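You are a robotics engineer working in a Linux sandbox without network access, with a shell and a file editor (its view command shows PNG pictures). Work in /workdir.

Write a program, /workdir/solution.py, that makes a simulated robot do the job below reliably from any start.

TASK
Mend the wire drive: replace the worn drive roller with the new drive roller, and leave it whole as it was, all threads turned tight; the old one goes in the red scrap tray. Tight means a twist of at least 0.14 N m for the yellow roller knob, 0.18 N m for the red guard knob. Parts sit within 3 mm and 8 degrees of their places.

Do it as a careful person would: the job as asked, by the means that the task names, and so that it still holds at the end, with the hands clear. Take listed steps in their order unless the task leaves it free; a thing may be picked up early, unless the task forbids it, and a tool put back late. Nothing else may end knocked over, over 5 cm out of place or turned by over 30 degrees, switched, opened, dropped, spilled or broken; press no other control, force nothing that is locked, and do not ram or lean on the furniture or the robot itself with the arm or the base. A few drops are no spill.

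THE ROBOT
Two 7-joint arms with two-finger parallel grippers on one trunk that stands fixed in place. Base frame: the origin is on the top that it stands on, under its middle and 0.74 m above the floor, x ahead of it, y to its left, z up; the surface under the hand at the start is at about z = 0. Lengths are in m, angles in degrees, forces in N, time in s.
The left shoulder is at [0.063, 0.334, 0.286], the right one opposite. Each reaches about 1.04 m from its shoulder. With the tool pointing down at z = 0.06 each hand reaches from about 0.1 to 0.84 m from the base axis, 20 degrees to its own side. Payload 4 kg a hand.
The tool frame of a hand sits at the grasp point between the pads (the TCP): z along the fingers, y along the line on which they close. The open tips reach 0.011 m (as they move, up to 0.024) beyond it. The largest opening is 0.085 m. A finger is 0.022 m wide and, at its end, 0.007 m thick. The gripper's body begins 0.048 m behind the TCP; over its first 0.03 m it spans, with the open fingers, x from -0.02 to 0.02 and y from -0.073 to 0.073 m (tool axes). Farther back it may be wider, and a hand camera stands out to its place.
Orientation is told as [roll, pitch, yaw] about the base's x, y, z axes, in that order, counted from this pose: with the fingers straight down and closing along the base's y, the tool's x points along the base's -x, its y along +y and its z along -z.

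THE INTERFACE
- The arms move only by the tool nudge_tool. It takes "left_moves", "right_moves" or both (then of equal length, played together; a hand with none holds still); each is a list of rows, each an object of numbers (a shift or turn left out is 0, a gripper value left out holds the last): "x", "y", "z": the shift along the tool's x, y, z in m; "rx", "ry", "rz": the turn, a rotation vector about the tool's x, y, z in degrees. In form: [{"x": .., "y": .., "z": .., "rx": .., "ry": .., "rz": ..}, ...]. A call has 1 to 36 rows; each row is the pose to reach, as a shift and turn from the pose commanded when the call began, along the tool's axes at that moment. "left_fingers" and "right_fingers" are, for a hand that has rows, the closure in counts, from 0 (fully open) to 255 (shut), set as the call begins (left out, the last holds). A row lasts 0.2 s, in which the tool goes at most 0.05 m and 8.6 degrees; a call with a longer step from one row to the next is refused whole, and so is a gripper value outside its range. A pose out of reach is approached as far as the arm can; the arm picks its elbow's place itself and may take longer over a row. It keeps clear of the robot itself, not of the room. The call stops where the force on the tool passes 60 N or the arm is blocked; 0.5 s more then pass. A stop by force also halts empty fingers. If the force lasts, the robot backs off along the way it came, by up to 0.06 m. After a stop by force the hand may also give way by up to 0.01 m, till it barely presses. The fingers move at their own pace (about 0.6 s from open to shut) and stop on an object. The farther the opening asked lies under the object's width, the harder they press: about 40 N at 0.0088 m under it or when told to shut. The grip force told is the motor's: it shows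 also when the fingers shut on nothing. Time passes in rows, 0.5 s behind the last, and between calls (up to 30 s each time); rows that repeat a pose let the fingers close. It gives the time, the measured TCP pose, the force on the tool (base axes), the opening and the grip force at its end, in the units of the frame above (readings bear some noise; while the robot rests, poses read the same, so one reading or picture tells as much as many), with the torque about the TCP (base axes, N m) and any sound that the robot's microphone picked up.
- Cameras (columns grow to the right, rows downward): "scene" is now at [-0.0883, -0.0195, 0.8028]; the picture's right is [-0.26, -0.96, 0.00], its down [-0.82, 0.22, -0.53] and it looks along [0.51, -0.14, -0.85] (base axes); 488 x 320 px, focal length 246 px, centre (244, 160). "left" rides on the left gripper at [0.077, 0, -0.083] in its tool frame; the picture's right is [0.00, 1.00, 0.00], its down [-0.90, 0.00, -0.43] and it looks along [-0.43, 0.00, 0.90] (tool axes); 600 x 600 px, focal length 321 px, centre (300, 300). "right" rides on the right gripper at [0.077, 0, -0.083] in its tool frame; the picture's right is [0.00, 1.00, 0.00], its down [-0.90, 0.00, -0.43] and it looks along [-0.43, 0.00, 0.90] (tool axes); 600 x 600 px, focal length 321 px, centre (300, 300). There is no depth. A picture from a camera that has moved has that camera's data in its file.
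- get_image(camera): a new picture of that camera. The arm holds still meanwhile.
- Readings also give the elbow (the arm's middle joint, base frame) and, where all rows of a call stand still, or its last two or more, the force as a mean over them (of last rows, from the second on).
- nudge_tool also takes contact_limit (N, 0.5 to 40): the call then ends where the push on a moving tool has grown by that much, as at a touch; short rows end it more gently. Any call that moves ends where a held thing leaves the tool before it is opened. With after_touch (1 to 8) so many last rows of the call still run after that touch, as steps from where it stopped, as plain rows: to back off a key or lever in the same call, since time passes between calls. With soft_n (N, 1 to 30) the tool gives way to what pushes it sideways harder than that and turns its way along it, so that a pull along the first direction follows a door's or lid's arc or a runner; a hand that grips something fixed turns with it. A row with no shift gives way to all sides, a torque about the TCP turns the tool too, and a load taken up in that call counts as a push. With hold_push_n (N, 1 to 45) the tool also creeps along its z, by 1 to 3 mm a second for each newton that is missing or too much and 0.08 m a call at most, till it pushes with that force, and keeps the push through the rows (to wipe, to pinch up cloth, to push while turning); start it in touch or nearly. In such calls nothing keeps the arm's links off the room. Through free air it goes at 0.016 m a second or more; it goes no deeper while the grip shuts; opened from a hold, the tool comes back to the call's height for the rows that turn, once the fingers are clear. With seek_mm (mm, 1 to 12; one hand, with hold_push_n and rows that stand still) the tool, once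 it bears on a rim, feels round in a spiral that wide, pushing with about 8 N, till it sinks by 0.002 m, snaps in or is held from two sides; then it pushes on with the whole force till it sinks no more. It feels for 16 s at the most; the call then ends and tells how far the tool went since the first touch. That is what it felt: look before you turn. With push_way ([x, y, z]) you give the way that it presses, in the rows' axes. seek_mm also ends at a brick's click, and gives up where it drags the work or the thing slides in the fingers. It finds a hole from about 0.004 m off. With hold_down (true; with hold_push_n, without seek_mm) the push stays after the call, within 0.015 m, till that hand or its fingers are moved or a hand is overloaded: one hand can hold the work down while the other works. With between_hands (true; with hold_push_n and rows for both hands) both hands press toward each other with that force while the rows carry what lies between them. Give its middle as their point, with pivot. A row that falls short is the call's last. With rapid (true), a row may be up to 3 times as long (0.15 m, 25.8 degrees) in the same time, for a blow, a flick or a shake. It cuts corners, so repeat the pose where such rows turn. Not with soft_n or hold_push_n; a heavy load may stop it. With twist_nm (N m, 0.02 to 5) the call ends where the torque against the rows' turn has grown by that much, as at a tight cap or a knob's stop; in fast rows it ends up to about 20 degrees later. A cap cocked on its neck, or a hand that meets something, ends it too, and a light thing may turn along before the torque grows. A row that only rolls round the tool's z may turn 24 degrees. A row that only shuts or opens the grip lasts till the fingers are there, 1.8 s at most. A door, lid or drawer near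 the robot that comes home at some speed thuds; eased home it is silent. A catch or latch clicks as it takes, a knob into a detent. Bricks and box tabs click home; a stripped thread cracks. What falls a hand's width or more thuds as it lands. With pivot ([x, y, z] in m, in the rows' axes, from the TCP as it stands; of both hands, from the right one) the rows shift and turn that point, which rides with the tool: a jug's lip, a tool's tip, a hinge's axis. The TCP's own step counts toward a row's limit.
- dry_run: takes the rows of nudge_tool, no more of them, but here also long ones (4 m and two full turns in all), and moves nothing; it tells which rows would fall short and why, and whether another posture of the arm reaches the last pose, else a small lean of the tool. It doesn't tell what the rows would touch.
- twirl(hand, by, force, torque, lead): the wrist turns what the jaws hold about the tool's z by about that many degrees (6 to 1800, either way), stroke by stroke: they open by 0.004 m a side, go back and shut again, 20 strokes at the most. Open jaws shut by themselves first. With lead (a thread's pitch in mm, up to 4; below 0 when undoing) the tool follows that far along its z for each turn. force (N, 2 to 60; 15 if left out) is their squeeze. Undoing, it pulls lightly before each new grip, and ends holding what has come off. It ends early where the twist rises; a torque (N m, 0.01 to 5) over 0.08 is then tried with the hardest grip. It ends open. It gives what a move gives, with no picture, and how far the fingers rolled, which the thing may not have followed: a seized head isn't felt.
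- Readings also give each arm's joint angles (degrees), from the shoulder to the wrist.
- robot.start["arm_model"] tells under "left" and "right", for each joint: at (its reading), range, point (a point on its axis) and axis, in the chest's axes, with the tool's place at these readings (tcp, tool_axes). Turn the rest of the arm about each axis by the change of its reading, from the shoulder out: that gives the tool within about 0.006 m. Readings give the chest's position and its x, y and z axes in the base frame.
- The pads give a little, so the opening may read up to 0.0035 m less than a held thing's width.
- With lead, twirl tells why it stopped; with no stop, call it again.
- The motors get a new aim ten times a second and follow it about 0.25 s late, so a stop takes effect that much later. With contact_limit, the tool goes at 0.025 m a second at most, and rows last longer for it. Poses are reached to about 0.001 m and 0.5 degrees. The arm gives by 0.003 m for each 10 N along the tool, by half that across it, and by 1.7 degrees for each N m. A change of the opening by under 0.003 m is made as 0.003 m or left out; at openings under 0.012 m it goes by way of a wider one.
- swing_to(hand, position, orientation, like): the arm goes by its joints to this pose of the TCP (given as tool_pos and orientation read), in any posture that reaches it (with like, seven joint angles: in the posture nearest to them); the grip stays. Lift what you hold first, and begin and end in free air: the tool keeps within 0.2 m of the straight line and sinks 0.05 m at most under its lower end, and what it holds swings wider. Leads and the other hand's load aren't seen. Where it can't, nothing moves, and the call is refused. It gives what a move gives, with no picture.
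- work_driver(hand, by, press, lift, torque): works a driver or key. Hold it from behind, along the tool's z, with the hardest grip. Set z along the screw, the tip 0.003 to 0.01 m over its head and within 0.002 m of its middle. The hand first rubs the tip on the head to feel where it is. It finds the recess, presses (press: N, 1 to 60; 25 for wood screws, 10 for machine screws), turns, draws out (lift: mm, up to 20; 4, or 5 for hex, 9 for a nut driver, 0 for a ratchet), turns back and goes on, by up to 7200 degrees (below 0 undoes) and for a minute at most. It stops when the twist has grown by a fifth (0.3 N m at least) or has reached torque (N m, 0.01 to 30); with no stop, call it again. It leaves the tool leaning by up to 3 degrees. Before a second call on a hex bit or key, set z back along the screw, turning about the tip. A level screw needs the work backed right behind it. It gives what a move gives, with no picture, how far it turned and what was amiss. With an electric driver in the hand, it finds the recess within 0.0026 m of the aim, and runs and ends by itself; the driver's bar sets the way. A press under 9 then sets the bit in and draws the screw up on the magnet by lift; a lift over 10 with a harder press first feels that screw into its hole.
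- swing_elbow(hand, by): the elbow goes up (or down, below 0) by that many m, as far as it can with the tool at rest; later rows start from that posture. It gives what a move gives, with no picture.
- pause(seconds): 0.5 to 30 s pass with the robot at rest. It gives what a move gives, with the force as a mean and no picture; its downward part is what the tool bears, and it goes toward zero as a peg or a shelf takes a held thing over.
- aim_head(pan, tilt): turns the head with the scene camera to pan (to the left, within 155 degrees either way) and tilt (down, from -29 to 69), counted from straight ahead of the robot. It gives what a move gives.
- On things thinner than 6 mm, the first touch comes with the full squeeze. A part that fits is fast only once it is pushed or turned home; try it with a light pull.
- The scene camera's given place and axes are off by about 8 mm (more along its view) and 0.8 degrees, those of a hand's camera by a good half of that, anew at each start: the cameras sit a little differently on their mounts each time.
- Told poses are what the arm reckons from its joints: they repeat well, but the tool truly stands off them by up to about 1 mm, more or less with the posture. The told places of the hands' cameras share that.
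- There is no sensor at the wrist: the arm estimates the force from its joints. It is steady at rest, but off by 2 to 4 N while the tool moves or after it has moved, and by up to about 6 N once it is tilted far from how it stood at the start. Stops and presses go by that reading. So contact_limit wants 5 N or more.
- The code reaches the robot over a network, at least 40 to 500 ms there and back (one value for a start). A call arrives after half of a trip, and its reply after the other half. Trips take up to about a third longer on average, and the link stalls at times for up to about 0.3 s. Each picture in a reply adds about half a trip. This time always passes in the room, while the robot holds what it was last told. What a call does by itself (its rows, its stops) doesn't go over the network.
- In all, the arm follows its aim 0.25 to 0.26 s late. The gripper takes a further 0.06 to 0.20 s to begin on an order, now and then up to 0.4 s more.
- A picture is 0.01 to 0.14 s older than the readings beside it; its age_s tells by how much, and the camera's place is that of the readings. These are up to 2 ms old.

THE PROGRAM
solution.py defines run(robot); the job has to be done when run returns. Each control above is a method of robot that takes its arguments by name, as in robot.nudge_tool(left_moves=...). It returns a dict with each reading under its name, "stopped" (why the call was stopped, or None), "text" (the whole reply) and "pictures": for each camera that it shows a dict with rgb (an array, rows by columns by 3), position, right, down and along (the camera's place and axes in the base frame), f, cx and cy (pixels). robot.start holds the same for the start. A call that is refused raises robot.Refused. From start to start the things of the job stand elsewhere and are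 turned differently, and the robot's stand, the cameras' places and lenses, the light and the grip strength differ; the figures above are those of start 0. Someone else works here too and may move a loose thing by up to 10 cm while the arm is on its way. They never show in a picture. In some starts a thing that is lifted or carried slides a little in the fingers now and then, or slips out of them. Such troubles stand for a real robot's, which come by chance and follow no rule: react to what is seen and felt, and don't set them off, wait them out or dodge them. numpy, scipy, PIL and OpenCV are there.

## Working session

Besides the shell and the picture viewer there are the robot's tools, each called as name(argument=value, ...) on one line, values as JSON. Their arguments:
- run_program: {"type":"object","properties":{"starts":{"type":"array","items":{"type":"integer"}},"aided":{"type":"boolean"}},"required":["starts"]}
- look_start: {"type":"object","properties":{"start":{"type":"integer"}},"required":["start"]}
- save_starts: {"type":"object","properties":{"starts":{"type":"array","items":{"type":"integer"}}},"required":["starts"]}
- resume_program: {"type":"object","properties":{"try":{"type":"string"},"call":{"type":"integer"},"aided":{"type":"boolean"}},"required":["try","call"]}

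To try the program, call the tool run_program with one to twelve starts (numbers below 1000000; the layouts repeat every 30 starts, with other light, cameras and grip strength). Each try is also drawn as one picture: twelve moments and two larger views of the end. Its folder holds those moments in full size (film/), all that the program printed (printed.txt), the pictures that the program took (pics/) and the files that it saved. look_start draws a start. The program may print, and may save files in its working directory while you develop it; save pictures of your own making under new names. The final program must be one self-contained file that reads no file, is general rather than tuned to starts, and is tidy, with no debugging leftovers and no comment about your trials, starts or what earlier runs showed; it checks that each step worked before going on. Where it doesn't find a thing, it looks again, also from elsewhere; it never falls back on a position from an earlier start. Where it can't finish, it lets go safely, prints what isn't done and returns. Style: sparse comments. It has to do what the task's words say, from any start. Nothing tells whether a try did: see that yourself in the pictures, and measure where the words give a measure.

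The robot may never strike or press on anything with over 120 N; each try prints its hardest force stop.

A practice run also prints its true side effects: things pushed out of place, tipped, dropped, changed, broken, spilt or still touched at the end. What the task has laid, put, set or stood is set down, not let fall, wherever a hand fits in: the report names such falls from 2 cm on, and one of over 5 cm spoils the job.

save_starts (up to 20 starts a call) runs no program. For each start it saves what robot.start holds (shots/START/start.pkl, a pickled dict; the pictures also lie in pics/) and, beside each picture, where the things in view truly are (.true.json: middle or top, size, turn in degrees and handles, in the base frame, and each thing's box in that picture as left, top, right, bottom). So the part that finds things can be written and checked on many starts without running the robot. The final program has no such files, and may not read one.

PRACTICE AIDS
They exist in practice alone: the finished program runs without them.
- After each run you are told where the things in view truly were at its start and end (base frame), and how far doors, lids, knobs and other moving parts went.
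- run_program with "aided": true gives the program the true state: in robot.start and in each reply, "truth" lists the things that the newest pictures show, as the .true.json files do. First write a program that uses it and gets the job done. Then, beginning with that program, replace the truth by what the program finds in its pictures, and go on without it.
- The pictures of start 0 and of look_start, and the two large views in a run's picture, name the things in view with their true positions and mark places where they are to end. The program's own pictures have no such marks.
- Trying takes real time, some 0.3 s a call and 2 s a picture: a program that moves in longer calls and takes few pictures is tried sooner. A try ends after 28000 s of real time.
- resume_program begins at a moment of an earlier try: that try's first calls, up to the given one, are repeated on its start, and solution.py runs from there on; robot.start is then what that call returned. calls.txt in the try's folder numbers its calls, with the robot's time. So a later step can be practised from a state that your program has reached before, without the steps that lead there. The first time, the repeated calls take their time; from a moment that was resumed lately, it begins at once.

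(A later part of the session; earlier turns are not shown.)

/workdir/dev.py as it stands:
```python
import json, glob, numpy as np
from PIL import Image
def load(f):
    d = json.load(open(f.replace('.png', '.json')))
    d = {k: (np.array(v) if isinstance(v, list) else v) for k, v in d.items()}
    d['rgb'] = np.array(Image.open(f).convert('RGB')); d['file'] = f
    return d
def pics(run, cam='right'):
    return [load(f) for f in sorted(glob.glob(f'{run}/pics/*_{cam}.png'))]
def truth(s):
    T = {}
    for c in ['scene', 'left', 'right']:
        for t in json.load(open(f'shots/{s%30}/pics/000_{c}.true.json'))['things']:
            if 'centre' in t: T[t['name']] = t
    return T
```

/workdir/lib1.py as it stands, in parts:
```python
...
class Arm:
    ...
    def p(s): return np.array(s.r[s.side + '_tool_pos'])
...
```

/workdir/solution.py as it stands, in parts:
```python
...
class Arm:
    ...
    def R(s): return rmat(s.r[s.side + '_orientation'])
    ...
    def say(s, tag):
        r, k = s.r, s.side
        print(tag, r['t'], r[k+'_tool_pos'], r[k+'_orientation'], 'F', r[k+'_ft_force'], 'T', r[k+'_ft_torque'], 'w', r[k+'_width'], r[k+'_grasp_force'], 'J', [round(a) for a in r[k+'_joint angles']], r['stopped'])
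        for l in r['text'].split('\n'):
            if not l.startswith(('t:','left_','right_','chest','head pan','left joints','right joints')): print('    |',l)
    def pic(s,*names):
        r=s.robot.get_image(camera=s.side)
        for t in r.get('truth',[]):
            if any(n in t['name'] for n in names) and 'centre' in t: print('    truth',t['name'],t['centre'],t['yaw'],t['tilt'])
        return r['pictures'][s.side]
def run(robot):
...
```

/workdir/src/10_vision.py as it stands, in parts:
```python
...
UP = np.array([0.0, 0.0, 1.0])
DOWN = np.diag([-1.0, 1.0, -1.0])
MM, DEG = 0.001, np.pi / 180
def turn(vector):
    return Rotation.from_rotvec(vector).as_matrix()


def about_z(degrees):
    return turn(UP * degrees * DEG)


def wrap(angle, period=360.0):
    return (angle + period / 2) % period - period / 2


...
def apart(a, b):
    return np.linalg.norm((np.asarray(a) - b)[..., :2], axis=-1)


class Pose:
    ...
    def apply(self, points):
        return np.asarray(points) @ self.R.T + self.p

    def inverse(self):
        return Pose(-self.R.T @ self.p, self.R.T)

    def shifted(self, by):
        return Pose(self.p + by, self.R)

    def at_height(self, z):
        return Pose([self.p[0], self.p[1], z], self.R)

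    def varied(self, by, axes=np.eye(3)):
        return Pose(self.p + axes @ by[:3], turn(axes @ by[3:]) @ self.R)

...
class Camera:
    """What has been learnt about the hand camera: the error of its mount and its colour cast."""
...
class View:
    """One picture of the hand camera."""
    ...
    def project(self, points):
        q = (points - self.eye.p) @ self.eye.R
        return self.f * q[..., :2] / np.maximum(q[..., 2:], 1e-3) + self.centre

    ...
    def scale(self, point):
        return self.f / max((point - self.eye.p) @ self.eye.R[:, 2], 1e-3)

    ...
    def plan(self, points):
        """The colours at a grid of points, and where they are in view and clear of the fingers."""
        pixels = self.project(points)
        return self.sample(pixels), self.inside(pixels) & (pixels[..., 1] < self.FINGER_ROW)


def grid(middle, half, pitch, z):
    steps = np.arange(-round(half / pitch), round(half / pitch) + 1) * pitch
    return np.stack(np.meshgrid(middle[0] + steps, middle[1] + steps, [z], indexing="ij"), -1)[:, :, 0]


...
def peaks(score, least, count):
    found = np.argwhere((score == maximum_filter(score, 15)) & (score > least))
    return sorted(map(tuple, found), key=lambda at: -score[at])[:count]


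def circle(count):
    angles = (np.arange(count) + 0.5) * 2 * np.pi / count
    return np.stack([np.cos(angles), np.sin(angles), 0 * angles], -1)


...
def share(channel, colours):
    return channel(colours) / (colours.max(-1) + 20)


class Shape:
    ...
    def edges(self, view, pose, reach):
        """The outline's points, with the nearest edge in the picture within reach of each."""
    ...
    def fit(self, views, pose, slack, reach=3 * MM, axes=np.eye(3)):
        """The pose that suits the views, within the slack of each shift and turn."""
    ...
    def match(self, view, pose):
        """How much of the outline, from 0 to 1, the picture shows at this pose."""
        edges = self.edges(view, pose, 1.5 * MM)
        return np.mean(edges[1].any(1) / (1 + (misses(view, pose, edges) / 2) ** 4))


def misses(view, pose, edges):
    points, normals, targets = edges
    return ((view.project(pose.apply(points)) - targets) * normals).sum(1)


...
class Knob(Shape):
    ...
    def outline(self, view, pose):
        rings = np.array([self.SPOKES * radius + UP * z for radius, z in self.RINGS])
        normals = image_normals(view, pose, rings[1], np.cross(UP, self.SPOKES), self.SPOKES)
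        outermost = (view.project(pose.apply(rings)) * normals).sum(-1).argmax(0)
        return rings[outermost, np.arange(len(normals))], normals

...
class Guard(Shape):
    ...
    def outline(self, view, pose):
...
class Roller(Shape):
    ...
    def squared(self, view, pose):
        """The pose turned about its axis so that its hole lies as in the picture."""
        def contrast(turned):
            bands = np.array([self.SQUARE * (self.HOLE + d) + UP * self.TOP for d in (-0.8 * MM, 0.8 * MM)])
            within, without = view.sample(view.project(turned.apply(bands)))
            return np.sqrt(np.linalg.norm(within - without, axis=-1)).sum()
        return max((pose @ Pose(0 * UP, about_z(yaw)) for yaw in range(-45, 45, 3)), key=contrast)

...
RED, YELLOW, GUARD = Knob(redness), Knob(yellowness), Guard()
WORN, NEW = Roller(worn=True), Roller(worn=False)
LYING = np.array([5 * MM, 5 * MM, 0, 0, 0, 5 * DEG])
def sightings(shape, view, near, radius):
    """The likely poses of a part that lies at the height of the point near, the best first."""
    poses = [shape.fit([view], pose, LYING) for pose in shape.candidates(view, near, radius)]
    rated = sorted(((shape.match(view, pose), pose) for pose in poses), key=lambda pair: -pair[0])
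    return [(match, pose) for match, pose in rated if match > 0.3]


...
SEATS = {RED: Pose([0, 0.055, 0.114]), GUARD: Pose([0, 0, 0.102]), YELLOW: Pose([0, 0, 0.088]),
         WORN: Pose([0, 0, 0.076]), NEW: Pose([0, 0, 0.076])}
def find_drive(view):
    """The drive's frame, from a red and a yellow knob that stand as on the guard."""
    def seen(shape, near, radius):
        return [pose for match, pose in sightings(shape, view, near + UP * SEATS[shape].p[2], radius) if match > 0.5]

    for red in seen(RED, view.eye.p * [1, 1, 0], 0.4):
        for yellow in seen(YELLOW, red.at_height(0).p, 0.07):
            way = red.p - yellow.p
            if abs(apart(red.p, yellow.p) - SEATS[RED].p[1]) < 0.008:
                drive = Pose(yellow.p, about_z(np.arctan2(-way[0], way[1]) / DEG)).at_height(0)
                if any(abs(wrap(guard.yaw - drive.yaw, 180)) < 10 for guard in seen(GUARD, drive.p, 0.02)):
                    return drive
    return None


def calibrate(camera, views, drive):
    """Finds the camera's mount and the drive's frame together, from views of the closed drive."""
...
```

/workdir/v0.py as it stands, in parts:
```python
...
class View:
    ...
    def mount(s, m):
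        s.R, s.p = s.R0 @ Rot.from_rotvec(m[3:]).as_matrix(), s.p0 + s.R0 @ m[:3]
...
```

```bash
cd /workdir && cat >> dev.py <<'EOF'

def overlay(view, items, crop=None, zoom=3, centre=None, half=90):
    import cv2
    if centre is None: centre = view.project(items[0][1].p)
    c = np.round(centre).astype(int)
    im = np.clip(view.rgb, 0, 255).astype(np.uint8)
    im = cv2.copyMakeBorder(im, 400, 400, 400, 400, cv2.BORDER_CONSTANT)
    x0, y0 = np.clip(c, -100, 700) - half
    im = cv2.resize(im[y0+400:y0+400+2*half, x0+400:x0+400+2*half], None, fx=zoom, fy=zoom, interpolation=cv2.INTER_CUBIC)
    for shape, pose in items:
        pts, _ = shape.outline(view, pose)
        for u, v in view.project(pose.apply(pts)):
            cv2.circle(im, (int(round((u-x0+.5)*zoom-.5)), int(round((v-y0+.5)*zoom-.5))), 1, (0, 255, 0), -1)
    return im[::-1, ::-1]
def sheet(ims, out, cols=3):
    h = max(i.shape[0] for i in ims); w = max(i.shape[1] for i in ims)
    M = np.zeros((h*((len(ims)+cols-1)//cols), w*min(cols,len(ims)), 3), np.uint8)
    for k, i in enumerate(ims): M[h*(k//cols):h*(k//cols)+i.shape[0], w*(k%cols):w*(k%cols)+i.shape[1]] = i
    Image.fromarray(M).save(out)
EOF
cat > t6.py <<'EOF'
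import sys,time; sys.path.insert(0,'.')
exec(open('src/10_vision.py').read())
from dev import *
import pickle
np.set_printoptions(precision=2,suppress=True,linewidth=170)
P=pics('runs/004_start0')[1:]+pics('runs/005_start0')[:3]
cam=Camera(P[0]); d=find_drive(View(P[0],cam)); print(d.p)
f=calibrate(cam,[View(p,cam) for p in P],d); print(cam.mount[:3]*1e3,cam.mount[3:]/DEG,f.p*1e3,f.yaw)
pickle.dump((cam.mount,cam.gain,f.p,f.R),open('cal0.pkl','wb'))
ims=[]
for fn,sh,near in (('008_start0/pics/088',WORN,[.325,-.115,.076]),('008_start0/pics/091',WORN,[.325,-.115,.076]),('008_start0/pics/110',NEW,[.244,-.007,0]),('008_start0/pics/113',NEW,[.244,-.007,0]),('008_start0/pics/120',NEW,[.325,-.115,.076]),('009_start0/pics/124',NEW,[.325,-.115,.076])):
    v=View(load(f'runs/{fn}_right.png'),cam)
    S=sightings(sh,v,np.array(near),.03)
    print(fn,[(round(q,2),p.p*1e3,round(p.yaw,1)) for q,p in S])
    ims.append(overlay(v,[(sh,S[0][1] if S else Pose(near))],zoom=3,half=80))
sheet(ims,'view/a.png')
EOF
python t6.py
```

```text
[ 0.33 -0.11  0.  ]
[-3.63 -2.46  3.53] [ 0.21  0.31 -0.17] [ 324.51 -116.13    0.  ] 0.14225495392482074
008_start0/pics/088 []
008_start0/pics/091 []
008_start0/pics/110 [(np.float64(0.89), array([243.22,  -7.67,   0.  ]), np.float64(36.3))]
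008_start0/pics/113 [(np.float64(0.82), array([242.59,  -7.63,   0.  ]), np.float64(36.7))]
008_start0/pics/120 [(np.float64(0.78), array([ 324.57, -115.93,   76.  ]), np.float64(-1.2)), (np.float64(0.34), array([ 345.64, -129.18,   76.  ]), np.float64(-44.3))]
009_start0/pics/124 [(np.float64(0.9), array([ 324.84, -116.15,   76.  ]), np.float64(2.8))]
```

View /workdir/view/a.png

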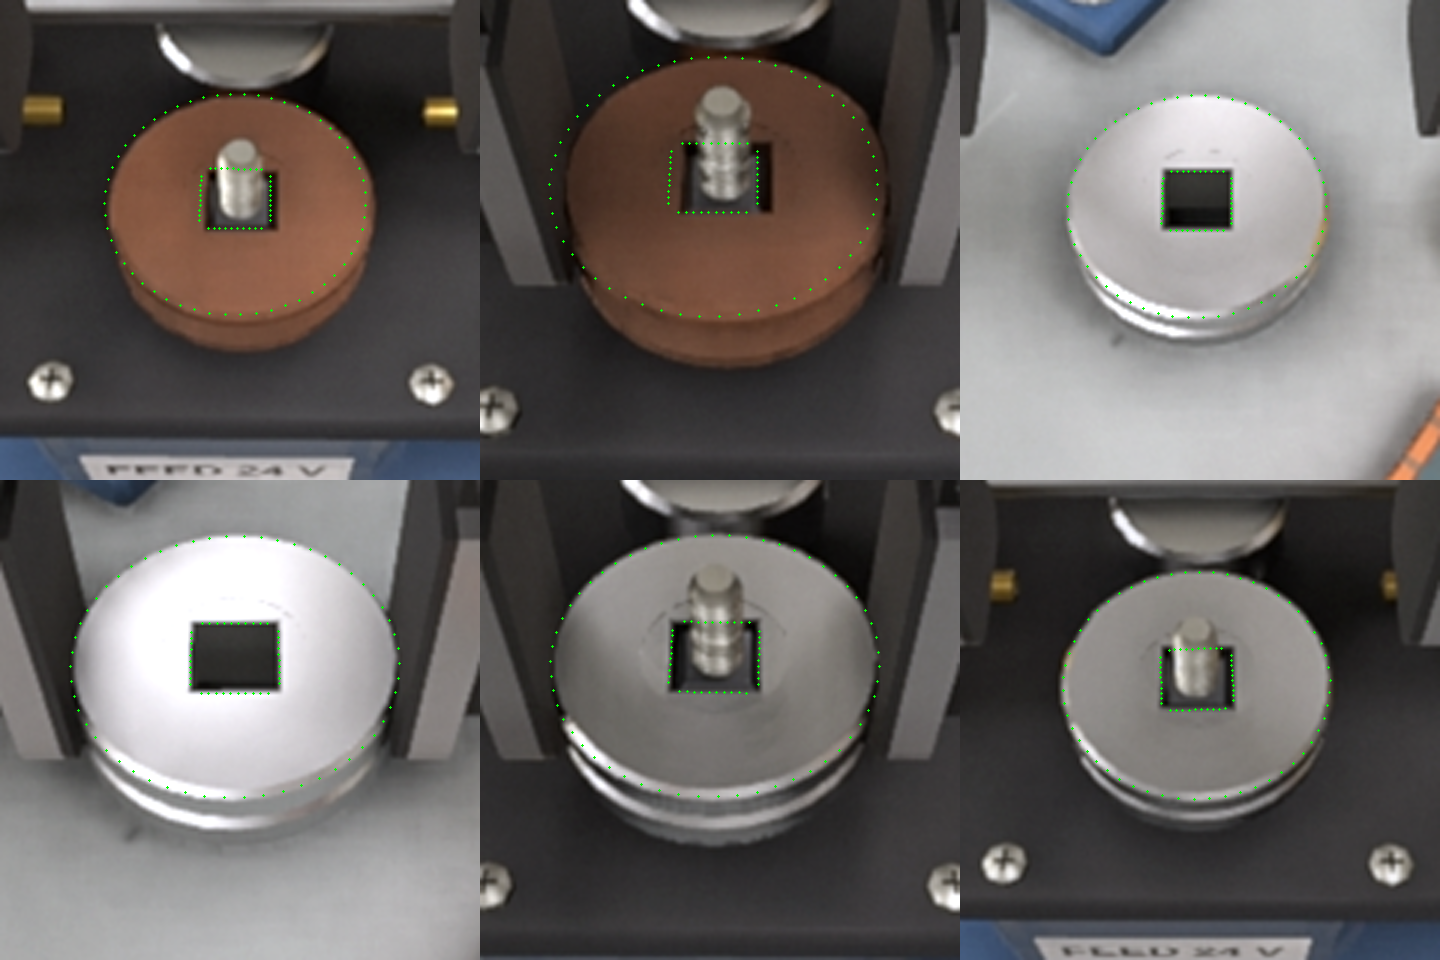

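```bash
cd /workdir && cat > t7.py <<'EOF'
import sys,time; sys.path.insert(0,'.')
exec(open('src/10_vision.py').read())
from dev import *
import pickle
np.set_printoptions(precision=2,suppress=True,linewidth=170)
mount,gain,fp,fR=pickle.load(open('cal0.pkl','rb'))
P=pics('runs/004_start0'); cam=Camera(P[1]); cam.mount=mount
def rep(fn,sh,near,yaw):
    v=View(load(f'runs/{fn}_right.png'),cam)
    p=sh.fit([v],Pose(near,about_z(yaw)),LYING)
    pts,nw,tg=sh.edges(v,p,1.5e-3); w=np.linalg.norm(nw,axis=1); r=-misses(v,p,(pts,nw,tg))/np.maximum(w,1e-9)/v.scale(p.p)*1e3
    r[w==0]=np.nan
    ang=(np.degrees(np.arctan2(*(p.apply(pts[:56])-p.p)[:,1::-1].T))-np.degrees(np.arctan2(*(v.eye.p-p.p)[1::-1])))%360
    print(fn,p.p*1e3,round(p.yaw,1),'rim near/side/far/side',np.array([np.nanmedian(r[:56][abs(wrap(ang-a))<30]) for a in (0,90,180,270)]),'hole',np.nanmedian(r[56:].reshape(4,10),1))
    q=sh.fit([v],p,np.array([5*MM,5*MM,5*MM,1*DEG,1*DEG,5*DEG])); print('    free z',q.p*1e3, round(sh.match(v,q),2))
for fn in ('085','087'): rep('007_start0/pics/'+fn,WORN,[.3245,-.116,.076],0)
for fn in ('088','091'): rep('008_start0/pics/'+fn,WORN,[.3245,-.116,.076],0)
for fn in ('110','113','106','088'): rep('008_start0/pics/'+fn,NEW,[.243,-.0077,0],36)
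for fn in ('043','045','062','064'): rep('007_start0/pics/'+fn,NEW,[.243,-.0077,0],36)
rep('008_start0/pics/120',NEW,[.3245,-.116,.076],0)
rep('009_start0/pics/124',NEW,[.3245,-.116,.076],0)
EOF
python t7.py 2>&1 | grep -v Warn
```

```text
007_start0/pics/085 [ 324.69 -116.26   76.  ] 0.1 rim near/side/far/side [0.19 0.09 0.03 0.14] hole [0.1  0.14 0.01 0.25]
    free z [ 324.01 -116.33   77.3 ] 0.9
007_start0/pics/087 [ 324.66 -115.9    76.  ] -0.1 rim near/side/far/side [0.36 0.27 0.07 0.24] hole [ 0.15  0.2  -0.02  0.18]
    free z [ 323.62 -115.93   77.53] 0.93
008_start0/pics/088 [ 324.45 -115.96   76.  ] -0.7 rim near/side/far/side [0.33 0.32 0.13 0.28] hole [ 0.2   0.21 -0.03  0.13]
    free z [ 323.29 -116.     77.76] 0.98
008_start0/pics/091 [ 324.77 -116.77   76.  ] -0.2 rim near/side/far/side [ 0.37 -0.67  0.08 -0.41] hole [-0.28  0.28 -0.15 -0.  ]
    free z [ 324.46 -116.78   76.37] 0.76
008_start0/pics/110 [243.22  -7.67   0.  ] 36.3 rim near/side/far/side [ 0.25 -0.27 -0.    0.02] hole [-0.05 -0.31  0.01  0.32]
    free z [243.38  -7.95  -0.42] 0.89
008_start0/pics/113 [242.59  -7.63   0.  ] 36.7 rim near/side/far/side [ 0.27 -0.43  0.05 -0.35] hole [ 0.04 -0.31  0.06  0.18]
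    free z [243.7   -9.03  -1.68] 0.83
008_start0/pics/106 [243.56  -7.94  -0.  ] 35.6 rim near/side/far/side [-0.52 -0.36 -0.25 -0.56] hole [-0.04  0.07  0.04  0.06]
    free z [243.47  -5.81  -3.48] 0.99
008_start0/pics/088 [243.15  -7.56  -0.  ] 36.2 rim near/side/far/side [-0.44 -0.32 -0.2  -0.48] hole [-0.02  0.11  0.05  0.08]
    free z [243.1   -5.76  -3.08] 0.98
007_start0/pics/043 [243.17  -7.59  -0.  ] 36.4 rim near/side/far/side [-0.45  0.31 -0.42 -0.15] hole [-0.15  0.05  0.16  0.09]
    free z [242.42  -7.44  -2.38] 0.94
007_start0/pics/045 [243.27  -7.77  -0.  ] 36.2 rim near/side/far/side [-0.48  0.12 -0.47 -0.12] hole [-0.18  0.06  0.27  0.19]
    free z [242.38  -7.69  -2.25] 0.9
007_start0/pics/062 [243.07  -7.26  -0.  ] 36.4 rim near/side/far/side [-0.38  0.28 -0.6  -0.16] hole [-0.19  0.03  0.09  0.04]
    free z [242.31  -7.08  -2.79] 0.95
007_start0/pics/064 [243.15  -7.67  -0.  ] 36.4 rim near/side/far/side [-0.55  0.13 -0.51 -0.16] hole [-0.16  0.09  0.27  0.12]
    free z [242.36  -7.57  -2.01] 0.89
008_start0/pics/120 [ 324.58 -115.94   76.  ] 0.5 rim near/side/far/side [ 0.47 -0.48  0.09 -0.42] hole [ 0.18  0.05 -0.06  0.03]
    free z [ 324.44 -115.96   76.22] 0.85
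009_start0/pics/124 [ 324.85 -116.17   76.  ] 0.2 rim near/side/far/side [ 0.42 -0.09  0.15  0.34] hole [ 0.12  0.01 -0.09  0.18]
    free z [ 324.12 -116.21   77.18] 0.94
```

```bash
cd /workdir && cat > t8.py <<'EOF'
import sys,time; sys.path.insert(0,'.')
exec(open('src/10_vision.py').read())
from dev import *
import pickle
mount,gain,fp,fR=pickle.load(open('cal0.pkl','rb'))
P=pics('runs/004_start0'); cam=Camera(P[1]); cam.mount=mount
ims=[]
for fn,z in (('007_start0/pics/062',.005),('007_start0/pics/062',.068),('007_start0/pics/062',.1),('007_start0/pics/075',.005),('007_start0/pics/075',.068),('007_start0/pics/075',.1)):
    v=View(load(f'runs/{fn}_right.png'),cam)
    g=grid(fp,.15,.0006,z); im=np.clip(v.plan(g)[0],0,255).astype(np.uint8)[::-1,::-1].copy()
    for k in range(-3,4):
        c=int(250+k*.05/.0006); cv2.line(im,(c,0),(c,500),(0,255,0),1); cv2.line(im,(0,c),(500,c),(0,255,0),1)
    cv2.putText(im,f'z={z}',(5,20),0,.6,(255,0,255),2)
    ims.append(im)
sheet(ims,'view/a.png')
EOF
python t8.py
```

```text
(no output)
```

View /workdir/view/a.png

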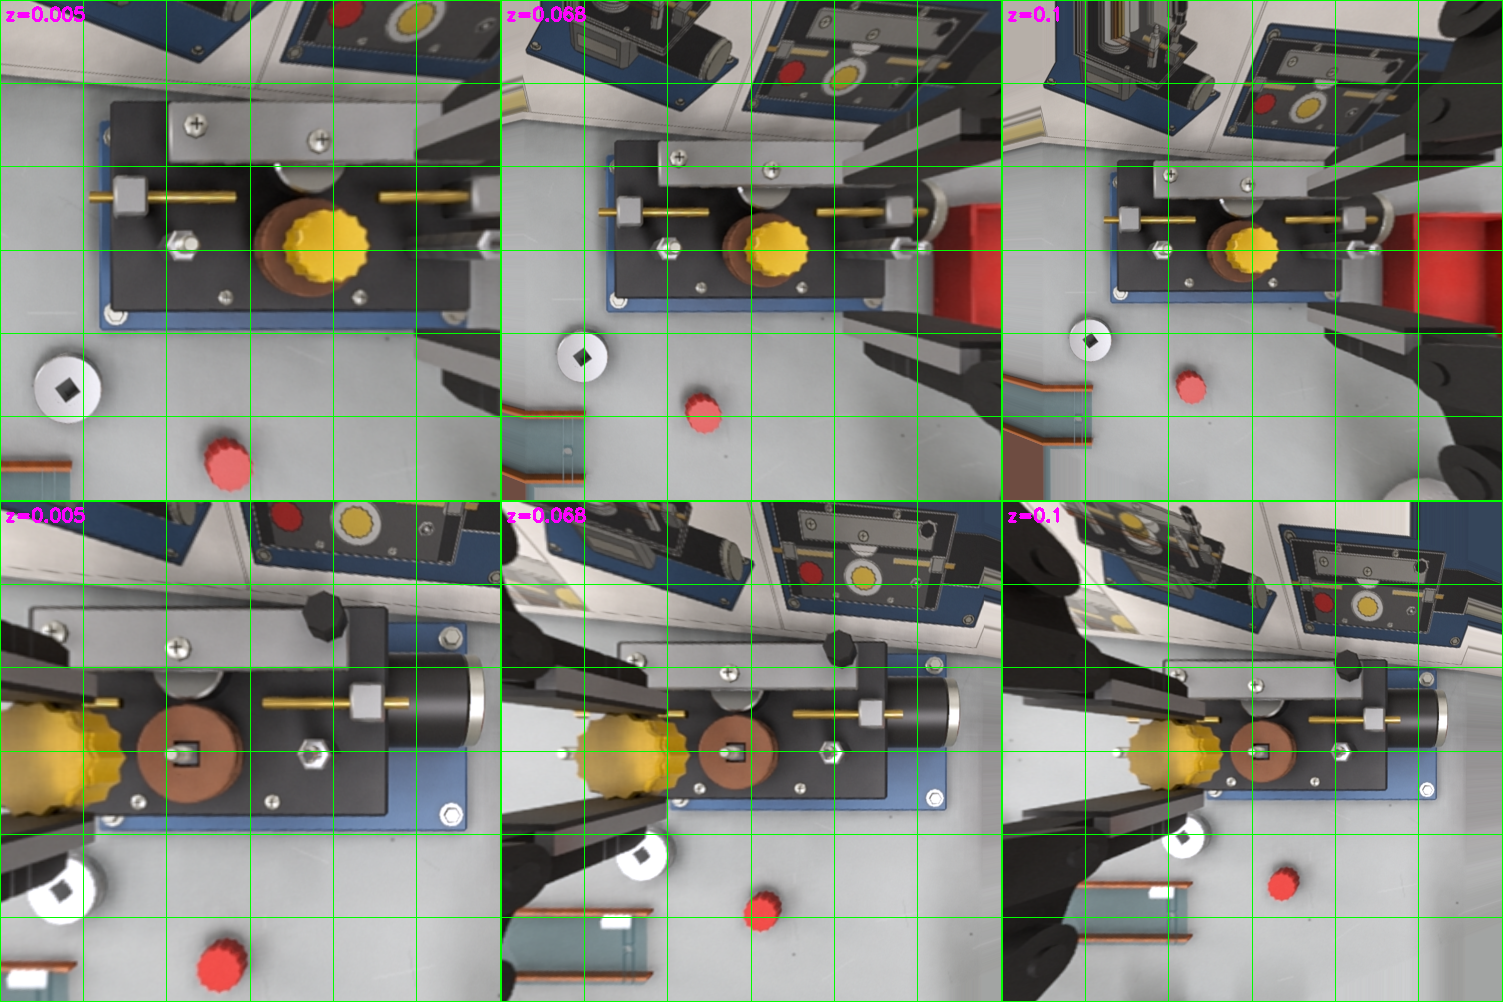

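```bash
cd /workdir
python - <<'EOF'
import pickle
st=pickle.load(open('/workdir/shots/0/start.pkl','rb'))
print(st['arm_model']['right']['range']); print([k for k in st])
EOF
cat > src/20_arm.py <<'EOF'


class Failure(Exception):
    """A step did not work."""


def tool_pose(point, yaw, lean=0.0):
    return Pose(point, about_z(yaw) @ turn([0, lean * DEG, 0]) @ DOWN)


def heading(tool):
    """The tool's yaw, counted within the range of the right wrist."""
    return wrap(Pose(tool.p, tool.R @ DOWN).yaw + 141) - 141


class Arm:
    def __init__(self, robot, side):
        self.robot, self.side = robot, side
        self.take(robot.start)

    def __getitem__(self, reading):
        return self.reply[f"{self.side}_{reading}"]

    def take(self, reply, aim=None):
        """Notes a reply. Rows count from the commanded pose, from which friction keeps the tool a little off."""
        self.reply, self.stopped = reply, reply.get("stopped")
        self.pose = Pose(self["tool_pos"], Rotation.from_euler("xyz", self["orientation"], degrees=True).as_matrix() @ DOWN)
        self.aim = self.pose
        if aim and not self.stopped and np.linalg.norm(aim.p - self.pose.p) < 2.5 * MM:
            off = Rotation.from_matrix(self.pose.R @ aim.R.T).as_rotvec()
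            self.aim = aim.varied(0.4 * np.r_[self.pose.p - aim.p, off])
        note_reply(self)  #D

    def path(self, goals, step, swing):
        poses, start = [], self.aim
        for goal in goals:
            spin = heading(goal) - heading(start) if self.side == "right" else 0.0
            rest = Rotation.from_matrix(about_z(-spin) @ goal.R @ start.R.T).as_rotvec()
            count = int(max(np.linalg.norm(goal.p - start.p) / step, (abs(spin) + np.linalg.norm(rest) / DEG) / swing)) + 1
            poses += [Pose(start.p + s * (goal.p - start.p), about_z(s * spin) @ turn(s * rest) @ start.R)
                      for s in np.arange(1, count + 1) / count]
            start = goal
        return poses

    def rows(self, poses):
        steps = [self.aim.inverse() @ pose for pose in poses]
        return [dict(zip(("x", "y", "z", "rx", "ry", "rz"),
                         np.r_[step.p, Rotation.from_matrix(step.R).as_rotvec(degrees=True)].tolist()))
                for step in steps]

    def play(self, poses, **options):
        options[f"{self.side}_moves"] = self.rows(poses)
        self.take(self.robot.nudge_tool(**options), poses[-1])

    def move(self, *goals, step=0.03, **options):
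        """Goes through the poses; tells whether it got to the last one."""
        poses = self.path(goals, step, 8.0) + [goals[-1]]
        for first in range(0, len(poses), 20):
            self.play(poses[first:first + 20], **options)
            if self.stopped:
                return False
        return np.linalg.norm(self.pose.p - goals[-1].p) < 4 * MM

    def reaches(self, *goals):
        try:
            reply = self.robot.dry_run(**{f"{self.side}_moves": self.rows(self.path(goals, 0.1, 25.0))})
        except self.robot.Refused:
            return False
        log("dry", goals[-1].p, heading(goals[-1]), reply["text"][:200])  #D
        return "fall short" not in reply["text"]

    def open(self, width):
        self.play([self.aim], **{f"{self.side}_fingers": int(np.clip(255 * (1 - width / 0.0853), 0, 255))})

    def shut(self):
        self.open(0.0)

    def twirl(self, **options):
        self.take(self.robot.twirl(hand=self.side, **options))
        return self.stopped or ""

    def swing(self, point):
        """Goes to a point, fingers down, with the elbow up and the wrist unwound."""
        self.take(self.robot.swing_to(hand=self.side, position=list(map(float, point)), orientation=[0, 0, 0],
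                                      like=[39, 15, 0, 100, 0, 60, 141]))
EOF
cat > src/30_job.py <<'EOF'


class Part:
    def __init__(self, name, shape, width, middle, depth, period, length=0.0):
        self.name, self.shape, self.width = name, shape, width
        self.middle, self.depth = middle, depth  # where the pads take it, and how far that lies beyond the TCP
        self.period = period  # the turn after which it fits its seat again; 0 for a knob
        self.spine = np.linspace(-length, length, 5)[:, None] / 2 * [0, 1, 0]
        self.pose = self.seat = self.held = None

    def grip(self, pose, yaw, lean=0.0):
        tool = tool_pose(pose.apply(self.middle * UP), yaw, lean)
        return tool.shifted(-tool.R[:, 2] * (self.depth + 0.011 * abs(np.sin(lean * DEG))))

    def gap(self, points):
        return apart(points[..., None, :], self.pose.apply(self.spine)).min(-1) - self.width / 2


SHOULDER = np.array([0.063, -0.334, 0.286])
LOOKOUTS = [((0.31, -0.13), 0), ((0.26, 0.03), 0), ((0.33, -0.31), 0), ((0.27, -0.12), -90),
            ((0.30, 0.10), -90), ((0.42, -0.05), 0), ((0.27, -0.15), -180), ((0.42, -0.25), 0)]
HIGH, ABOVE_DRIVE = 0.32, 0.185
DRIVE_BOXES = np.array([[[-0.05, -0.132, -0.1], [0.078, 0.092, 0.011]], [[-0.03, -0.135, -0.1], [0.067, 0.09, 0.132]]])
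THREAD, STUD = 0.0062, 0.012
TIGHT = {RED: 0.18, YELLOW: 0.14}


def hand_points(opening):
    """Points on the outside of the hand, in the tool's frame."""
    sections = [(0.011, opening / 2 + 0.007, 0.022), (0.011, opening / 2 + 0.013, 0.0),
                (0.015, opening / 2 + 0.025, -0.025), (0.02, 0.073, -0.048), (0.04, 0.073, -0.08), (0.045, 0.05, -0.13)]
    points = [[a * x, b * y, z] for x, y, z in sections for a in (-1, 1) for b in (-1, 1)]
    return np.array(points + [[x, y, z] for x in (0.06, 0.1) for y in (-0.025, 0.025) for z in (-0.07, -0.11)])


class Job:
    def __init__(self, robot):
        self.robot, self.arm = robot, Arm(robot, "right")
        self.red = Part("the red knob", RED, 0.0265, 0.0085, 0.0185, 0)
        self.yellow = Part("the yellow knob", YELLOW, 0.0265, 0.0085, 0.0185, 0)
        self.guard = Part("the guard", GUARD, 0.054, 0.006, 0.017, 360, length=0.12)
        self.worn = Part("the worn roller", WORN, 0.04, 0.006, 0.019, 90)
        self.new = Part("the new roller", NEW, 0.04, 0.006, 0.019, 90)
        self.parts = [self.red, self.yellow, self.guard, self.worn, self.new]
        self.camera = self.drive = self.tray = None
        self.table = grid((0.25, -0.05), 0.36, 4 * MM, 0.0)
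        self.bare = np.zeros(self.table.shape[:2], bool)

    # Moving

    def go(self, *goals, **options):
        arrived = self.arm.move(*goals, **options)
        self.check_hold()
        if not arrived:
            raise Failure(f"the arm didn't get there ({self.arm.stopped})")

    def carried(self):
        return next((part for part in self.parts if part.held), None)

    def check_hold(self):
        part = self.carried()
        if part and self.arm.stopped:
            self.arm.play([self.arm.aim] * 3)
        if part and self.arm["width"] < part.width - 0.012:
            part.pose, part.held = (self.arm.pose @ part.held).at_height(0), None
            raise Failure(f"{part.name} slipped out of the fingers")

    def route(self, goal, height=ABOVE_DRIVE):
        level = max(height, goal.p[2])
        return [self.arm.aim.at_height(max(level, self.arm.aim.p[2])), goal.at_height(level), goal]

    def travel(self, goal, height=ABOVE_DRIVE):
        rise, *onward = self.route(goal, height)
        if apart(goal.p, rise.p) < 0.012 and abs(heading(goal) - heading(rise)) < 10:
            return self.go(goal)
        self.go(rise, step=0.02)
        self.go(*onward)

    def press_down(self, goal, force=6):
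        """Lowers the tool to a touch; tells how far above the goal that came."""
        self.arm.move(goal, step=3 * MM, contact_limit=force)
        self.check_hold()
        return self.arm.pose.p[2] - goal.p[2]

    def clearance(self, tool, opening, but=None):
        points = tool.apply(hand_points(opening))
        local = self.drive.inverse().apply(points)
        outside = np.maximum(DRIVE_BOXES[:, None, 0] - local, local - DRIVE_BOXES[:, None, 1]).max(-1)
        leaflet = 0.085 + 0.35 * local[:, 2] - local[:, 0]
        gaps = [outside.min(), max(leaflet.min(), 0.006)]
        low = points[points[:, 2] < 0.03]
        gaps += [part.gap(low).min() for part in self.parts
                 if part.pose and part is not but and not part.held and part.pose.p[2] < 0.02 and len(low)]
        return min(gaps)

    # Looking

    def look(self):
        picture = self.robot.get_image(camera="right")
        note_truth(self, picture)  #D
        picture = picture["pictures"]["right"]
        self.camera = self.camera or Camera(picture)
        return View(picture, self.camera)

    def lookouts(self):
        for (x, y), yaw in LOOKOUTS:
            goal = tool_pose([x, y, HIGH], yaw)
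            if self.arm.move(*self.route(goal)):
                yield self.look()

    def map_table(self, view):
        colours, seen = view.plan(self.table)
        colours = cv2.GaussianBlur(colours, (0, 0), 0.7)
        grey = colours.mean(-1)
        relief = cv2.morphologyEx(grey, cv2.MORPH_GRADIENT, np.ones((3, 3), np.uint8))
        plain = (np.ptp(colours, axis=-1) < 0.15 * grey) & (relief < 0.11 * grey) & (grey > 75)
        self.bare |= seen & plain

    def survey(self):
        left = Arm(self.robot, "left")
        left.move(left.aim.at_height(0.42), Pose([0.38, 0.45, 0.42], left.aim.R))
        self.arm.take(left.reply)
        x, y, _ = self.arm.aim.p
        self.arm.move(self.arm.aim.at_height(0.42), Pose([min(x, 0.38), y, 0.42], self.arm.aim.R))
        self.arm.swing([*LOOKOUTS[0][0], HIGH + 0.04])
        for view in self.lookouts():
            rough = find_drive(view)
            self.drive = rough and self.study(rough, view)
            if self.drive:
                break
        else:
            raise Failure("the drive wasn't found")
        for part in self.parts:
            part.seat = self.drive @ SEATS[part.shape]
            part.pose = None if part is self.new else part.seat
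        log("mount", self.camera.mount * 1e3, "drive", self.drive.p, self.drive.yaw)  #D
        for count, view in enumerate(self.lookouts()):
            self.map_table(view)
            self.tray = self.tray or find_tray(view)
            self.new.pose = self.new.pose or self.spot(self.new, view, self.drive.p, 0.4)
            if count >= 1 and self.tray and self.new.pose:
                return
        raise Failure("the new roller wasn't found" if self.tray else "the scrap tray wasn't found")

    def study(self, rough, first):
        views = [first]
        for x, y, z, yaw in ((0, 0.055, 0.22, 0), (0, 0.055, 0.16, 0), (0.02, 0, 0.17, 0), (0, 0, 0.16, -90),
                             (0, 0.055, 0.16, -90), (0, 0, 0.2, -135), (0, 0.055, 0.17, -180)):
            if self.arm.move(tool_pose(rough.apply([x, y, z]), rough.yaw + yaw)):
                views.append(self.look())
        drive = calibrate(self.camera, views, rough)
        for view in views if drive else []:
            self.map_table(view)
        return drive

    def spot(self, part, view, near, radius):
        seen = sightings(part.shape, view, near, radius)
        log("spot", part.name, [(round(m, 2), p.p, p.yaw) for m, p in seen])  #D
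        for match, pose in seen:
            if match > 0.68:
                if part is self.guard and abs(wrap(pose.yaw - part.pose.yaw)) > 90:
                    return pose @ Pose(0 * UP, about_z(180))
                return pose
        return None

    def search(self, part):
        self.arm.open(0.085)
        for view in self.lookouts():
            pose = self.spot(part, view, part.pose.at_height(0).p, 0.35)
            if pose:
                return pose
        raise Failure(f"{part.name} wasn't found")

    def rise_of(self, part, most=0.014):
        """How far the part stands above its seat, or None if it isn't seen there."""
        view, slack = self.look(), np.array([0.25 * MM, 0.6 * MM, 3 * MM, 0, 0, (part.period > 0) * 3 * DEG])
        poses = [part.shape.fit([view], part.seat.shifted(z * UP), slack, 2 * MM, self.arm.pose.R)
                 for z in np.arange(0, most, 3 * MM)]
        pose = max(poses, key=lambda pose: part.shape.match(view, pose))
        match = part.shape.match(view, pose)
        log("rise", part.name, (pose.p - part.seat.p) * 1e3, pose.yaw - part.seat.yaw, match)  #D
        return pose.p[2] - part.seat.p[2] if match > 0.6 else None

    def measure_hold(self, part):
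        """Finds how the part sits in the fingers."""
        view, tool, shape = self.look(), self.arm.pose, part.shape
        expected = tool @ part.held
        roll = {0: 0, 90: 4, 360: 0.5}[part.period] * DEG
        pose = shape.fit([view], expected, np.array([1 * MM, 1 * MM, 0, 0, 0, roll]), 2 * MM, tool.R)
        match = shape.match(view, pose)
        log("hold", part.name, (tool.inverse() @ pose).p * 1e3, pose.yaw - heading(tool), match)  #D
        if match < 0.7 or abs((pose.p - expected.p) @ tool.R[:, 0]) > 1.2 * MM:
            slack = np.array([4 * MM, 0.7 * MM, 4 * MM, 1 * DEG, 6 * DEG, 2 * roll])
            guesses = [expected.shifted(tool.R @ [x, 0, z]) for x in np.arange(-8, 9, 4) * MM for z in (0, 6 * MM)]
            if part.period == 90:
                guesses = [shape.squared(view, guess) for guess in guesses]
            poses = [shape.fit([view], guess, slack, 3 * MM, tool.R) for guess in guesses]
            pose = max(poses, key=lambda pose: shape.match(view, pose))
            match = shape.match(view, pose)
            log("slid", part.name, (tool.inverse() @ pose).p * 1e3, pose.yaw - heading(tool), pose.tilt, match)  #D
        if match > 0.5:
            part.held = tool.inverse() @ pose

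    # Taking and putting down

    def close_on(self, part):
        self.arm.shut()
        if abs(self.arm["width"] - part.width) > 0.004:
            self.arm.open(part.width + 0.016)
            raise Failure(f"the fingers missed {part.name}")
        part.held = self.arm.pose.inverse() @ part.pose
        self.measure_hold(part)

    def choose_grip(self, part, opening):
        base = part.pose.yaw + (90 if part is self.guard else 0) if part.period else self.drive.yaw
        period = {0: 30, 90: 90, 360: 180}[part.period]
        options = []
        for yaw in wrap(base + np.arange(0, 360, period) + 141) - 141:
            for lean in (0, -10, 10, -20, 20) if part.period == 90 else (0,):
                tool = part.grip(part.pose, yaw, lean)
                room = self.clearance(tool, opening, part)
                if room > 0.002:
                    options.append((abs(yaw + 70) / 90 + abs(lean) / 4 - 150 * min(room, 0.02), tool))
        for _, tool in sorted(options, key=lambda option: option[0]):
            if self.arm.reaches(*self.route(tool)):
                return tool
        raise Failure(f"the hand can't get at {part.name}")

    def pick_up(self, part):
        """Takes a part from the table, looking for it anew at each stage of the way."""
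        opening = part.width + 0.018
        for _ in range(6):
            tool = self.choose_grip(part, opening)
            self.arm.open(opening)
            for height, radius in ((0.14, 0.13), (0.04, 0.05), (0.04, 0.02)):
                self.travel(tool.shifted(height * UP))
                pose = self.spot(part, self.look(), part.pose.p, radius)
                if not pose or apart(pose.p, part.pose.p) > 0.008:
                    part.pose = pose or self.search(part)
                    break
                spin = wrap(pose.yaw - part.pose.yaw, min(part.period, 180)) if part.period else 0.0
                tool = Pose(pose.p + about_z(spin) @ (tool.p - part.pose.p), about_z(spin) @ tool.R)
                part.pose = pose
            else:
                if self.press_down(tool, 8) < 2 * MM:
                    return self.close_on(part)
        raise Failure(f"{part.name} couldn't be picked up")

    def take_from_seat(self, part, yaw):
        self.arm.open(part.width + 0.012)
        tool = part.grip(part.seat, self.drive.yaw + yaw)
        self.travel(tool.shifted(0.035 * UP))
        if self.rise_of(part) is None:
            raise Failure(f"{part.name} isn't on its seat")
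        if self.press_down(tool, 8) > 2 * MM:
            raise Failure(f"something is in the way at {part.name}")
        self.close_on(part)
        self.go(self.arm.aim.shifted(0.032 * UP), step=0.005)

    def let_go(self, part):
        part.pose, part.held = self.arm.pose @ part.held, None
        self.arm.open(part.width + 0.01)

    def free_spots(self, part):
        room = distance_transform_edt(np.pad(self.bare, 1))[1:-1, 1:-1] * 4 * MM
        local = self.drive.inverse().apply(self.table)
        for other in self.parts:
            if other.pose and other is not part and other.pose.p[2] < 0.02:
                room = np.minimum(room, other.gap(self.table) - 0.012)
        room[(local[..., 0] > 0.03) | (apart(self.table, 0 * UP) < 0.13)] = 0
        ends = np.round(self.drive.R @ part.spine.T / (4 * MM)).astype(int).T[:, :2]
        room = np.min([np.roll(room, end, (0, 1)) for end in ends], 0)
        cost = apart(self.table, part.seat.p) - 5 * np.minimum(room - part.width / 2, 0.04)
        cost += 3 * np.maximum(0.33 - apart(self.table, SHOULDER), 0) + 3 * np.maximum(0.22 - apart(self.table, 0 * UP), 0)
        for at in peaks(np.where(room > part.width / 2 + 0.018, -cost, -9), -9, 8):
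            yield self.table[at]

    def set_down(self, part, places):
        """Sets the part down at the first of the tool's poses that will do."""
        for tool in places:
            if self.clearance(tool, part.width + 0.018, part) > 0.005 and self.arm.reaches(*self.route(tool)):
                before = part.held
                self.travel(tool.shifted(0.025 * UP))
                self.measure_hold(part)
                tool = tool @ before @ part.held.inverse()
                if self.press_down(tool.shifted(-6 * MM * UP)) < 0.012:
                    self.let_go(part)
                    return self.go(self.arm.aim.shifted(0.045 * UP), step=0.015)
        raise Failure(f"there is no place for {part.name}")

    def park(self, part):
        yaws = [self.drive.yaw - 90] if part is self.guard else self.drive.yaw + np.array([-90, 0, -45, -180])
        self.set_down(part, (part.grip(Pose(spot), yaw) for spot in self.free_spots(part) for yaw in yaws))
        part.pose = part.pose.at_height(0)
        part.pose = self.spot(part, self.look(), part.pose.p, 0.03) or part.pose

    def scrap(self, part):
        for _ in range(3):
            self.travel(tool_pose(self.tray.p + [0.06, 0, 0.22], 0))
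            tray = find_tray(self.look())
            log("tray", tray and tray.p, tray and tray.yaw)  #D
            if not tray:
                self.tray = next(filter(None, map(find_tray, self.lookouts())), None)
                if not self.tray:
                    raise Failure("the scrap tray wasn't found")
                continue
            settled, self.tray = apart(tray.p, self.tray.p) < 0.03, tray
            if settled:
                break
        yaw = wrap(self.tray.yaw + 30, 90) - 30
        spot = self.tray.p + about_z(yaw) @ [0.012, 0, 0.004]
        self.set_down(part, (part.grip(Pose(spot), yaw, lean) for lean in (0, 7, 14, 21)))
        view = self.look()
        pose = part.shape.fit([view], part.shape.squared(view, Pose(part.pose.p).at_height(0.004)), LYING, 5 * MM)
        log("scrapped", pose.p, part.shape.match(view, pose))  #D
        if part.shape.match(view, pose) < 0.4:
            raise Failure(f"{part.name} isn't seen in the tray")
        part.pose = pose

    # Fitting

    def tool_for(self, part, rise):
        """The tool's pose that holds the part this far above its seat."""
        goal = part.seat.shifted(rise * UP)
        spin = wrap(self.drive.yaw - heading(goal @ part.held.inverse()))
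        if part.period:
            spin = round(spin / part.period) * part.period
        return goal @ Pose(0 * UP, about_z(spin)) @ part.held.inverse()

    def slip_on(self, part, clear, rest):
        """Lowers the part from the height clear of its posts to where it rests on them."""
        self.travel(self.tool_for(part, clear + 0.015))
        for attempt in range(3):
            self.measure_hold(part)
            self.go(self.tool_for(part, clear + 0.003), step=0.006)
            self.measure_hold(part)
            goal = self.tool_for(part, rest - 0.004)
            short = self.press_down(goal, 7) - 0.004
            log("slip_on", part.name, short * 1e3, (self.arm.pose.p - goal.p) * 1e3)  #D
            if short > 0.003:
                self.arm.play([self.arm.aim] * 5, hold_push_n=10, seek_mm=3 + attempt)
                self.check_hold()
                goal = self.arm.pose.at_height(goal.p[2])
                short = self.press_down(goal, 7) - 0.004
                log("sought", part.name, short * 1e3)  #D
            if short < 0.003:
                return
            self.go(self.arm.aim.shifted((clear - rest - short + 0.008) * UP), step=0.005)
        raise Failure(f"{part.name} didn't go onto its seat")

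    def mount(self, part, clear):
        self.slip_on(part, clear, 0.0)
        self.let_go(part)
        self.go(self.arm.aim.shifted(0.035 * UP), step=0.01)
        rise = self.rise_of(part)
        if rise is None or rise > 0.0015:
            raise Failure(f"{part.name} doesn't sit on its seat")
        part.pose = part.seat

    def straddle(self, knob, yaw):
        """Sets the open fingers round a knob on its thread; tells how far it stands above its seat."""
        rise = self.rise_of(knob)
        if rise is None:
            raise Failure(f"{knob.name} isn't on its thread")
        knob.pose = knob.seat.shifted(max(rise, 0) * UP)
        tool = knob.grip(knob.pose, self.drive.yaw + yaw).shifted(0.5 * MM * UP)
        self.go(tool, step=0.008)
        return rise

    def unscrew(self, knob):
        self.arm.open(0.04)
        self.travel(knob.grip(knob.seat, self.drive.yaw - 180).shifted(0.03 * UP))
        last, force = -1.0, 35
        for _ in range(9):
            rise = self.straddle(knob, -180)
            force = 60 if rise < last + 0.5 * MM else force
            last = rise
            if "come off" in self.arm.twirl(by=-720, force=force, lead=-1.0):
                knob.pose = knob.seat.shifted(THREAD * UP)
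                self.close_on(knob)
                return self.go(self.arm.aim.shifted(0.015 * UP), step=0.005)
        raise Failure(f"{knob.name} didn't come off")

    def screw_on(self, knob):
        self.slip_on(knob, STUD, THREAD)
        self.let_go(knob)
        self.straddle(knob, 0)
        for _ in range(9):
            stop = self.arm.twirl(by=720, force=35, lead=1.0, torque=0.2)
            if self.straddle(knob, 0) < 1.2 * MM and stop and self.tighten(knob):
                knob.pose = knob.seat
                return
        raise Failure(f"{knob.name} didn't get tight")

    def tighten(self, knob):
        """Turns on in small steps to about twice the twist asked; tells whether it is surely tight."""
        def twist_after(degrees):
            self.arm.play([self.arm.aim @ Pose(0 * UP, about_z(degrees))] * 3)
            return self.arm["ft_torque"][2]

        free = max([twist_after(2.0) for _ in range(4)][1:])
        self.arm.shut()
        most = 0.0
        for _ in range(30):
            most = max(most, twist_after(1.5) - free)
            if most > TIGHT[knob.shape] + 0.17:
                break
        self.arm.open(0.04)
        log("tight", knob.name, free, most)  #D
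        return most > TIGHT[knob.shape] + 0.08

    # The job

    def persist(self, part, take, put):
        for attempt in range(4):
            try:
                if not part.held:
                    take()
                return put()
            except Failure as failure:
                log("FAILURE", failure)  #D
                if attempt == 3:
                    raise
                if not part.held and part.pose.p[2] < 0.02:
                    take = lambda: self.pick_up(part)

    def steps(self):
        red, yellow, guard, worn, new = self.parts
        return [
            ("take off the red knob", red, lambda: self.unscrew(red), lambda: self.park(red)),
            ("take off the guard", guard, lambda: self.take_from_seat(guard, -90), lambda: self.park(guard)),
            ("take off the yellow knob", yellow, lambda: self.unscrew(yellow), lambda: self.park(yellow)),
            ("scrap the worn roller", worn, lambda: self.take_from_seat(worn, 0), lambda: self.scrap(worn)),
            ("fit the new roller", new, lambda: self.pick_up(new), lambda: self.mount(new, 0.024)),
            ("screw on the yellow knob", yellow, lambda: self.pick_up(yellow), lambda: self.screw_on(yellow)),
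            ("fit the guard", guard, lambda: self.pick_up(guard), lambda: self.mount(guard, 0.018)),
            ("screw on the red knob", red, lambda: self.pick_up(red), lambda: self.screw_on(red)),
        ]

    def withdraw(self):
        self.arm.move(self.arm.aim.at_height(max(self.arm.aim.p[2], 0.28)), step=0.02)


def run(robot):
    job = Job(robot)
    steps = job.steps()
    try:
        job.survey()
        while steps:
            log("=====", steps[0][0])  #D
            job.persist(*steps[0][1:])
            steps.pop(0)
        print("Done: the new roller is fitted, both knobs are tight and the worn roller is in the tray.")
    except (Failure, robot.Refused) as failure:
        print(f"Stopped: {failure}. Not done: " + "; ".join(step[0] for step in steps) + ".")
    job.withdraw()
EOF
cat >> src/10_vision.py <<'EOF'


def find_tray(view):
    """The red tray's place on the table."""
    points = grid(view.eye.p, 0.4, 2 * MM, 0.03)
    colours, seen = view.plan(points)
    red = (share(redness, colours) > 0.25) & seen
    outlines, _ = cv2.findContours(red.astype(np.uint8), cv2.RETR_EXTERNAL, cv2.CHAIN_APPROX_SIMPLE)
    for outline in outlines:
        (column, row), sides, angle = cv2.minAreaRect(outline)
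        short, long = np.sort(sides) * 2 * MM
        if 0.09 < short < 0.13 and 0.11 < long < 0.15 and cv2.contourArea(outline) > 0.75 * np.prod(sides):
            return Pose(points[round(row), round(column)], about_z(-angle)).at_height(0)
    return None
EOF
cat > src/90_debug.py <<'EOF'


_state = {"t": 0, "n": 0, "file": None}


def log(*items):
    def text(x):
        if isinstance(x, np.ndarray):
            return np.array2string(x, precision=4 if np.abs(x).max() < 1 else 2, suppress_small=True)
        if isinstance(x, (float, np.floating)):
            return f"{x:.3f}"
        if isinstance(x, (list, tuple)):
            return "(" + " ".join(map(text, x)) + ")"
        return str(x)
    _state["file"] = _state["file"] or open("log.txt", "w", buffering=1)
    line = f"{_state['t']:7.1f} " + " ".join(map(text, items))
    _state["file"].write(line + "\n")
    if items[0] in ("FAILURE", "slid", "sought"):
        print(line[:150])


def note_reply(arm):
    r = arm.reply
    _state["t"] = r["t"]
    extra = [l for l in r["text"].split("\n") if not l.startswith(("t:", "left_", "right_", "chest", "head pan", "left joints", "right joints"))]
    log("   ", arm.side[0], arm["tool_pos"].__repr__(), arm["orientation"].__repr__(), "F", arm["ft_force"].__repr__(), "Tz", arm["ft_torque"][2].__repr__(),
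        "w", arm["width"].__repr__(), "J", [round(a) for a in arm["joint angles"]], " | ".join(extra)[:400])


def note_truth(job, reply):
    _state["n"] += 1
    log("  pic", _state["n"], [f"{t['name']}:{t['centre']},{t['yaw']},{t['tilt']}" for t in reply.get("truth", [])
                 if "centre" in t and any(k in t["name"] for k in ("guard", "roller"))])
EOF
cat > build.py <<'EOF'
import glob, sys
final = 'final' in sys.argv
out = ''
for f in sorted(glob.glob('/workdir/src/*.py')):
    if final and 'debug' in f: continue
    for l in open(f):
        if final and l.rstrip().endswith('#D'): continue
        out += l
for extra in sys.argv[1:]:
    if extra.endswith('.py'): out += '\n\n' + open(extra).read()
open('/workdir/solution.py', 'w').write(out)
compile(out, 'solution.py', 'exec'); print(len(out.split('\n')), 'lines')
EOF
python build.py
```

```text
[[-175.0, 175.0], [-126.0, 126.0], [-175.0, 175.0], [2.0, 145.0], [-175.0, 175.0], [-117.0, 117.0], [-175.0, 175.0]]
['stopped', 'text', 't', 'left_tool_pos', 'left_orientation', 'left_ft_force', 'left_ft_torque', 'left_width', 'left_grasp_force', 'left_joint angles', 'left_elbow', 'right_tool_pos', 'right_orientation', 'right_ft_force', 'right_ft_torque', 'right_width', 'right_grasp_force', 'right_joint angles', 'right_elbow', 'chest position', 'chest axes', 'head pan, tilt', 'pictures', 'arm_model']
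971 lines
```

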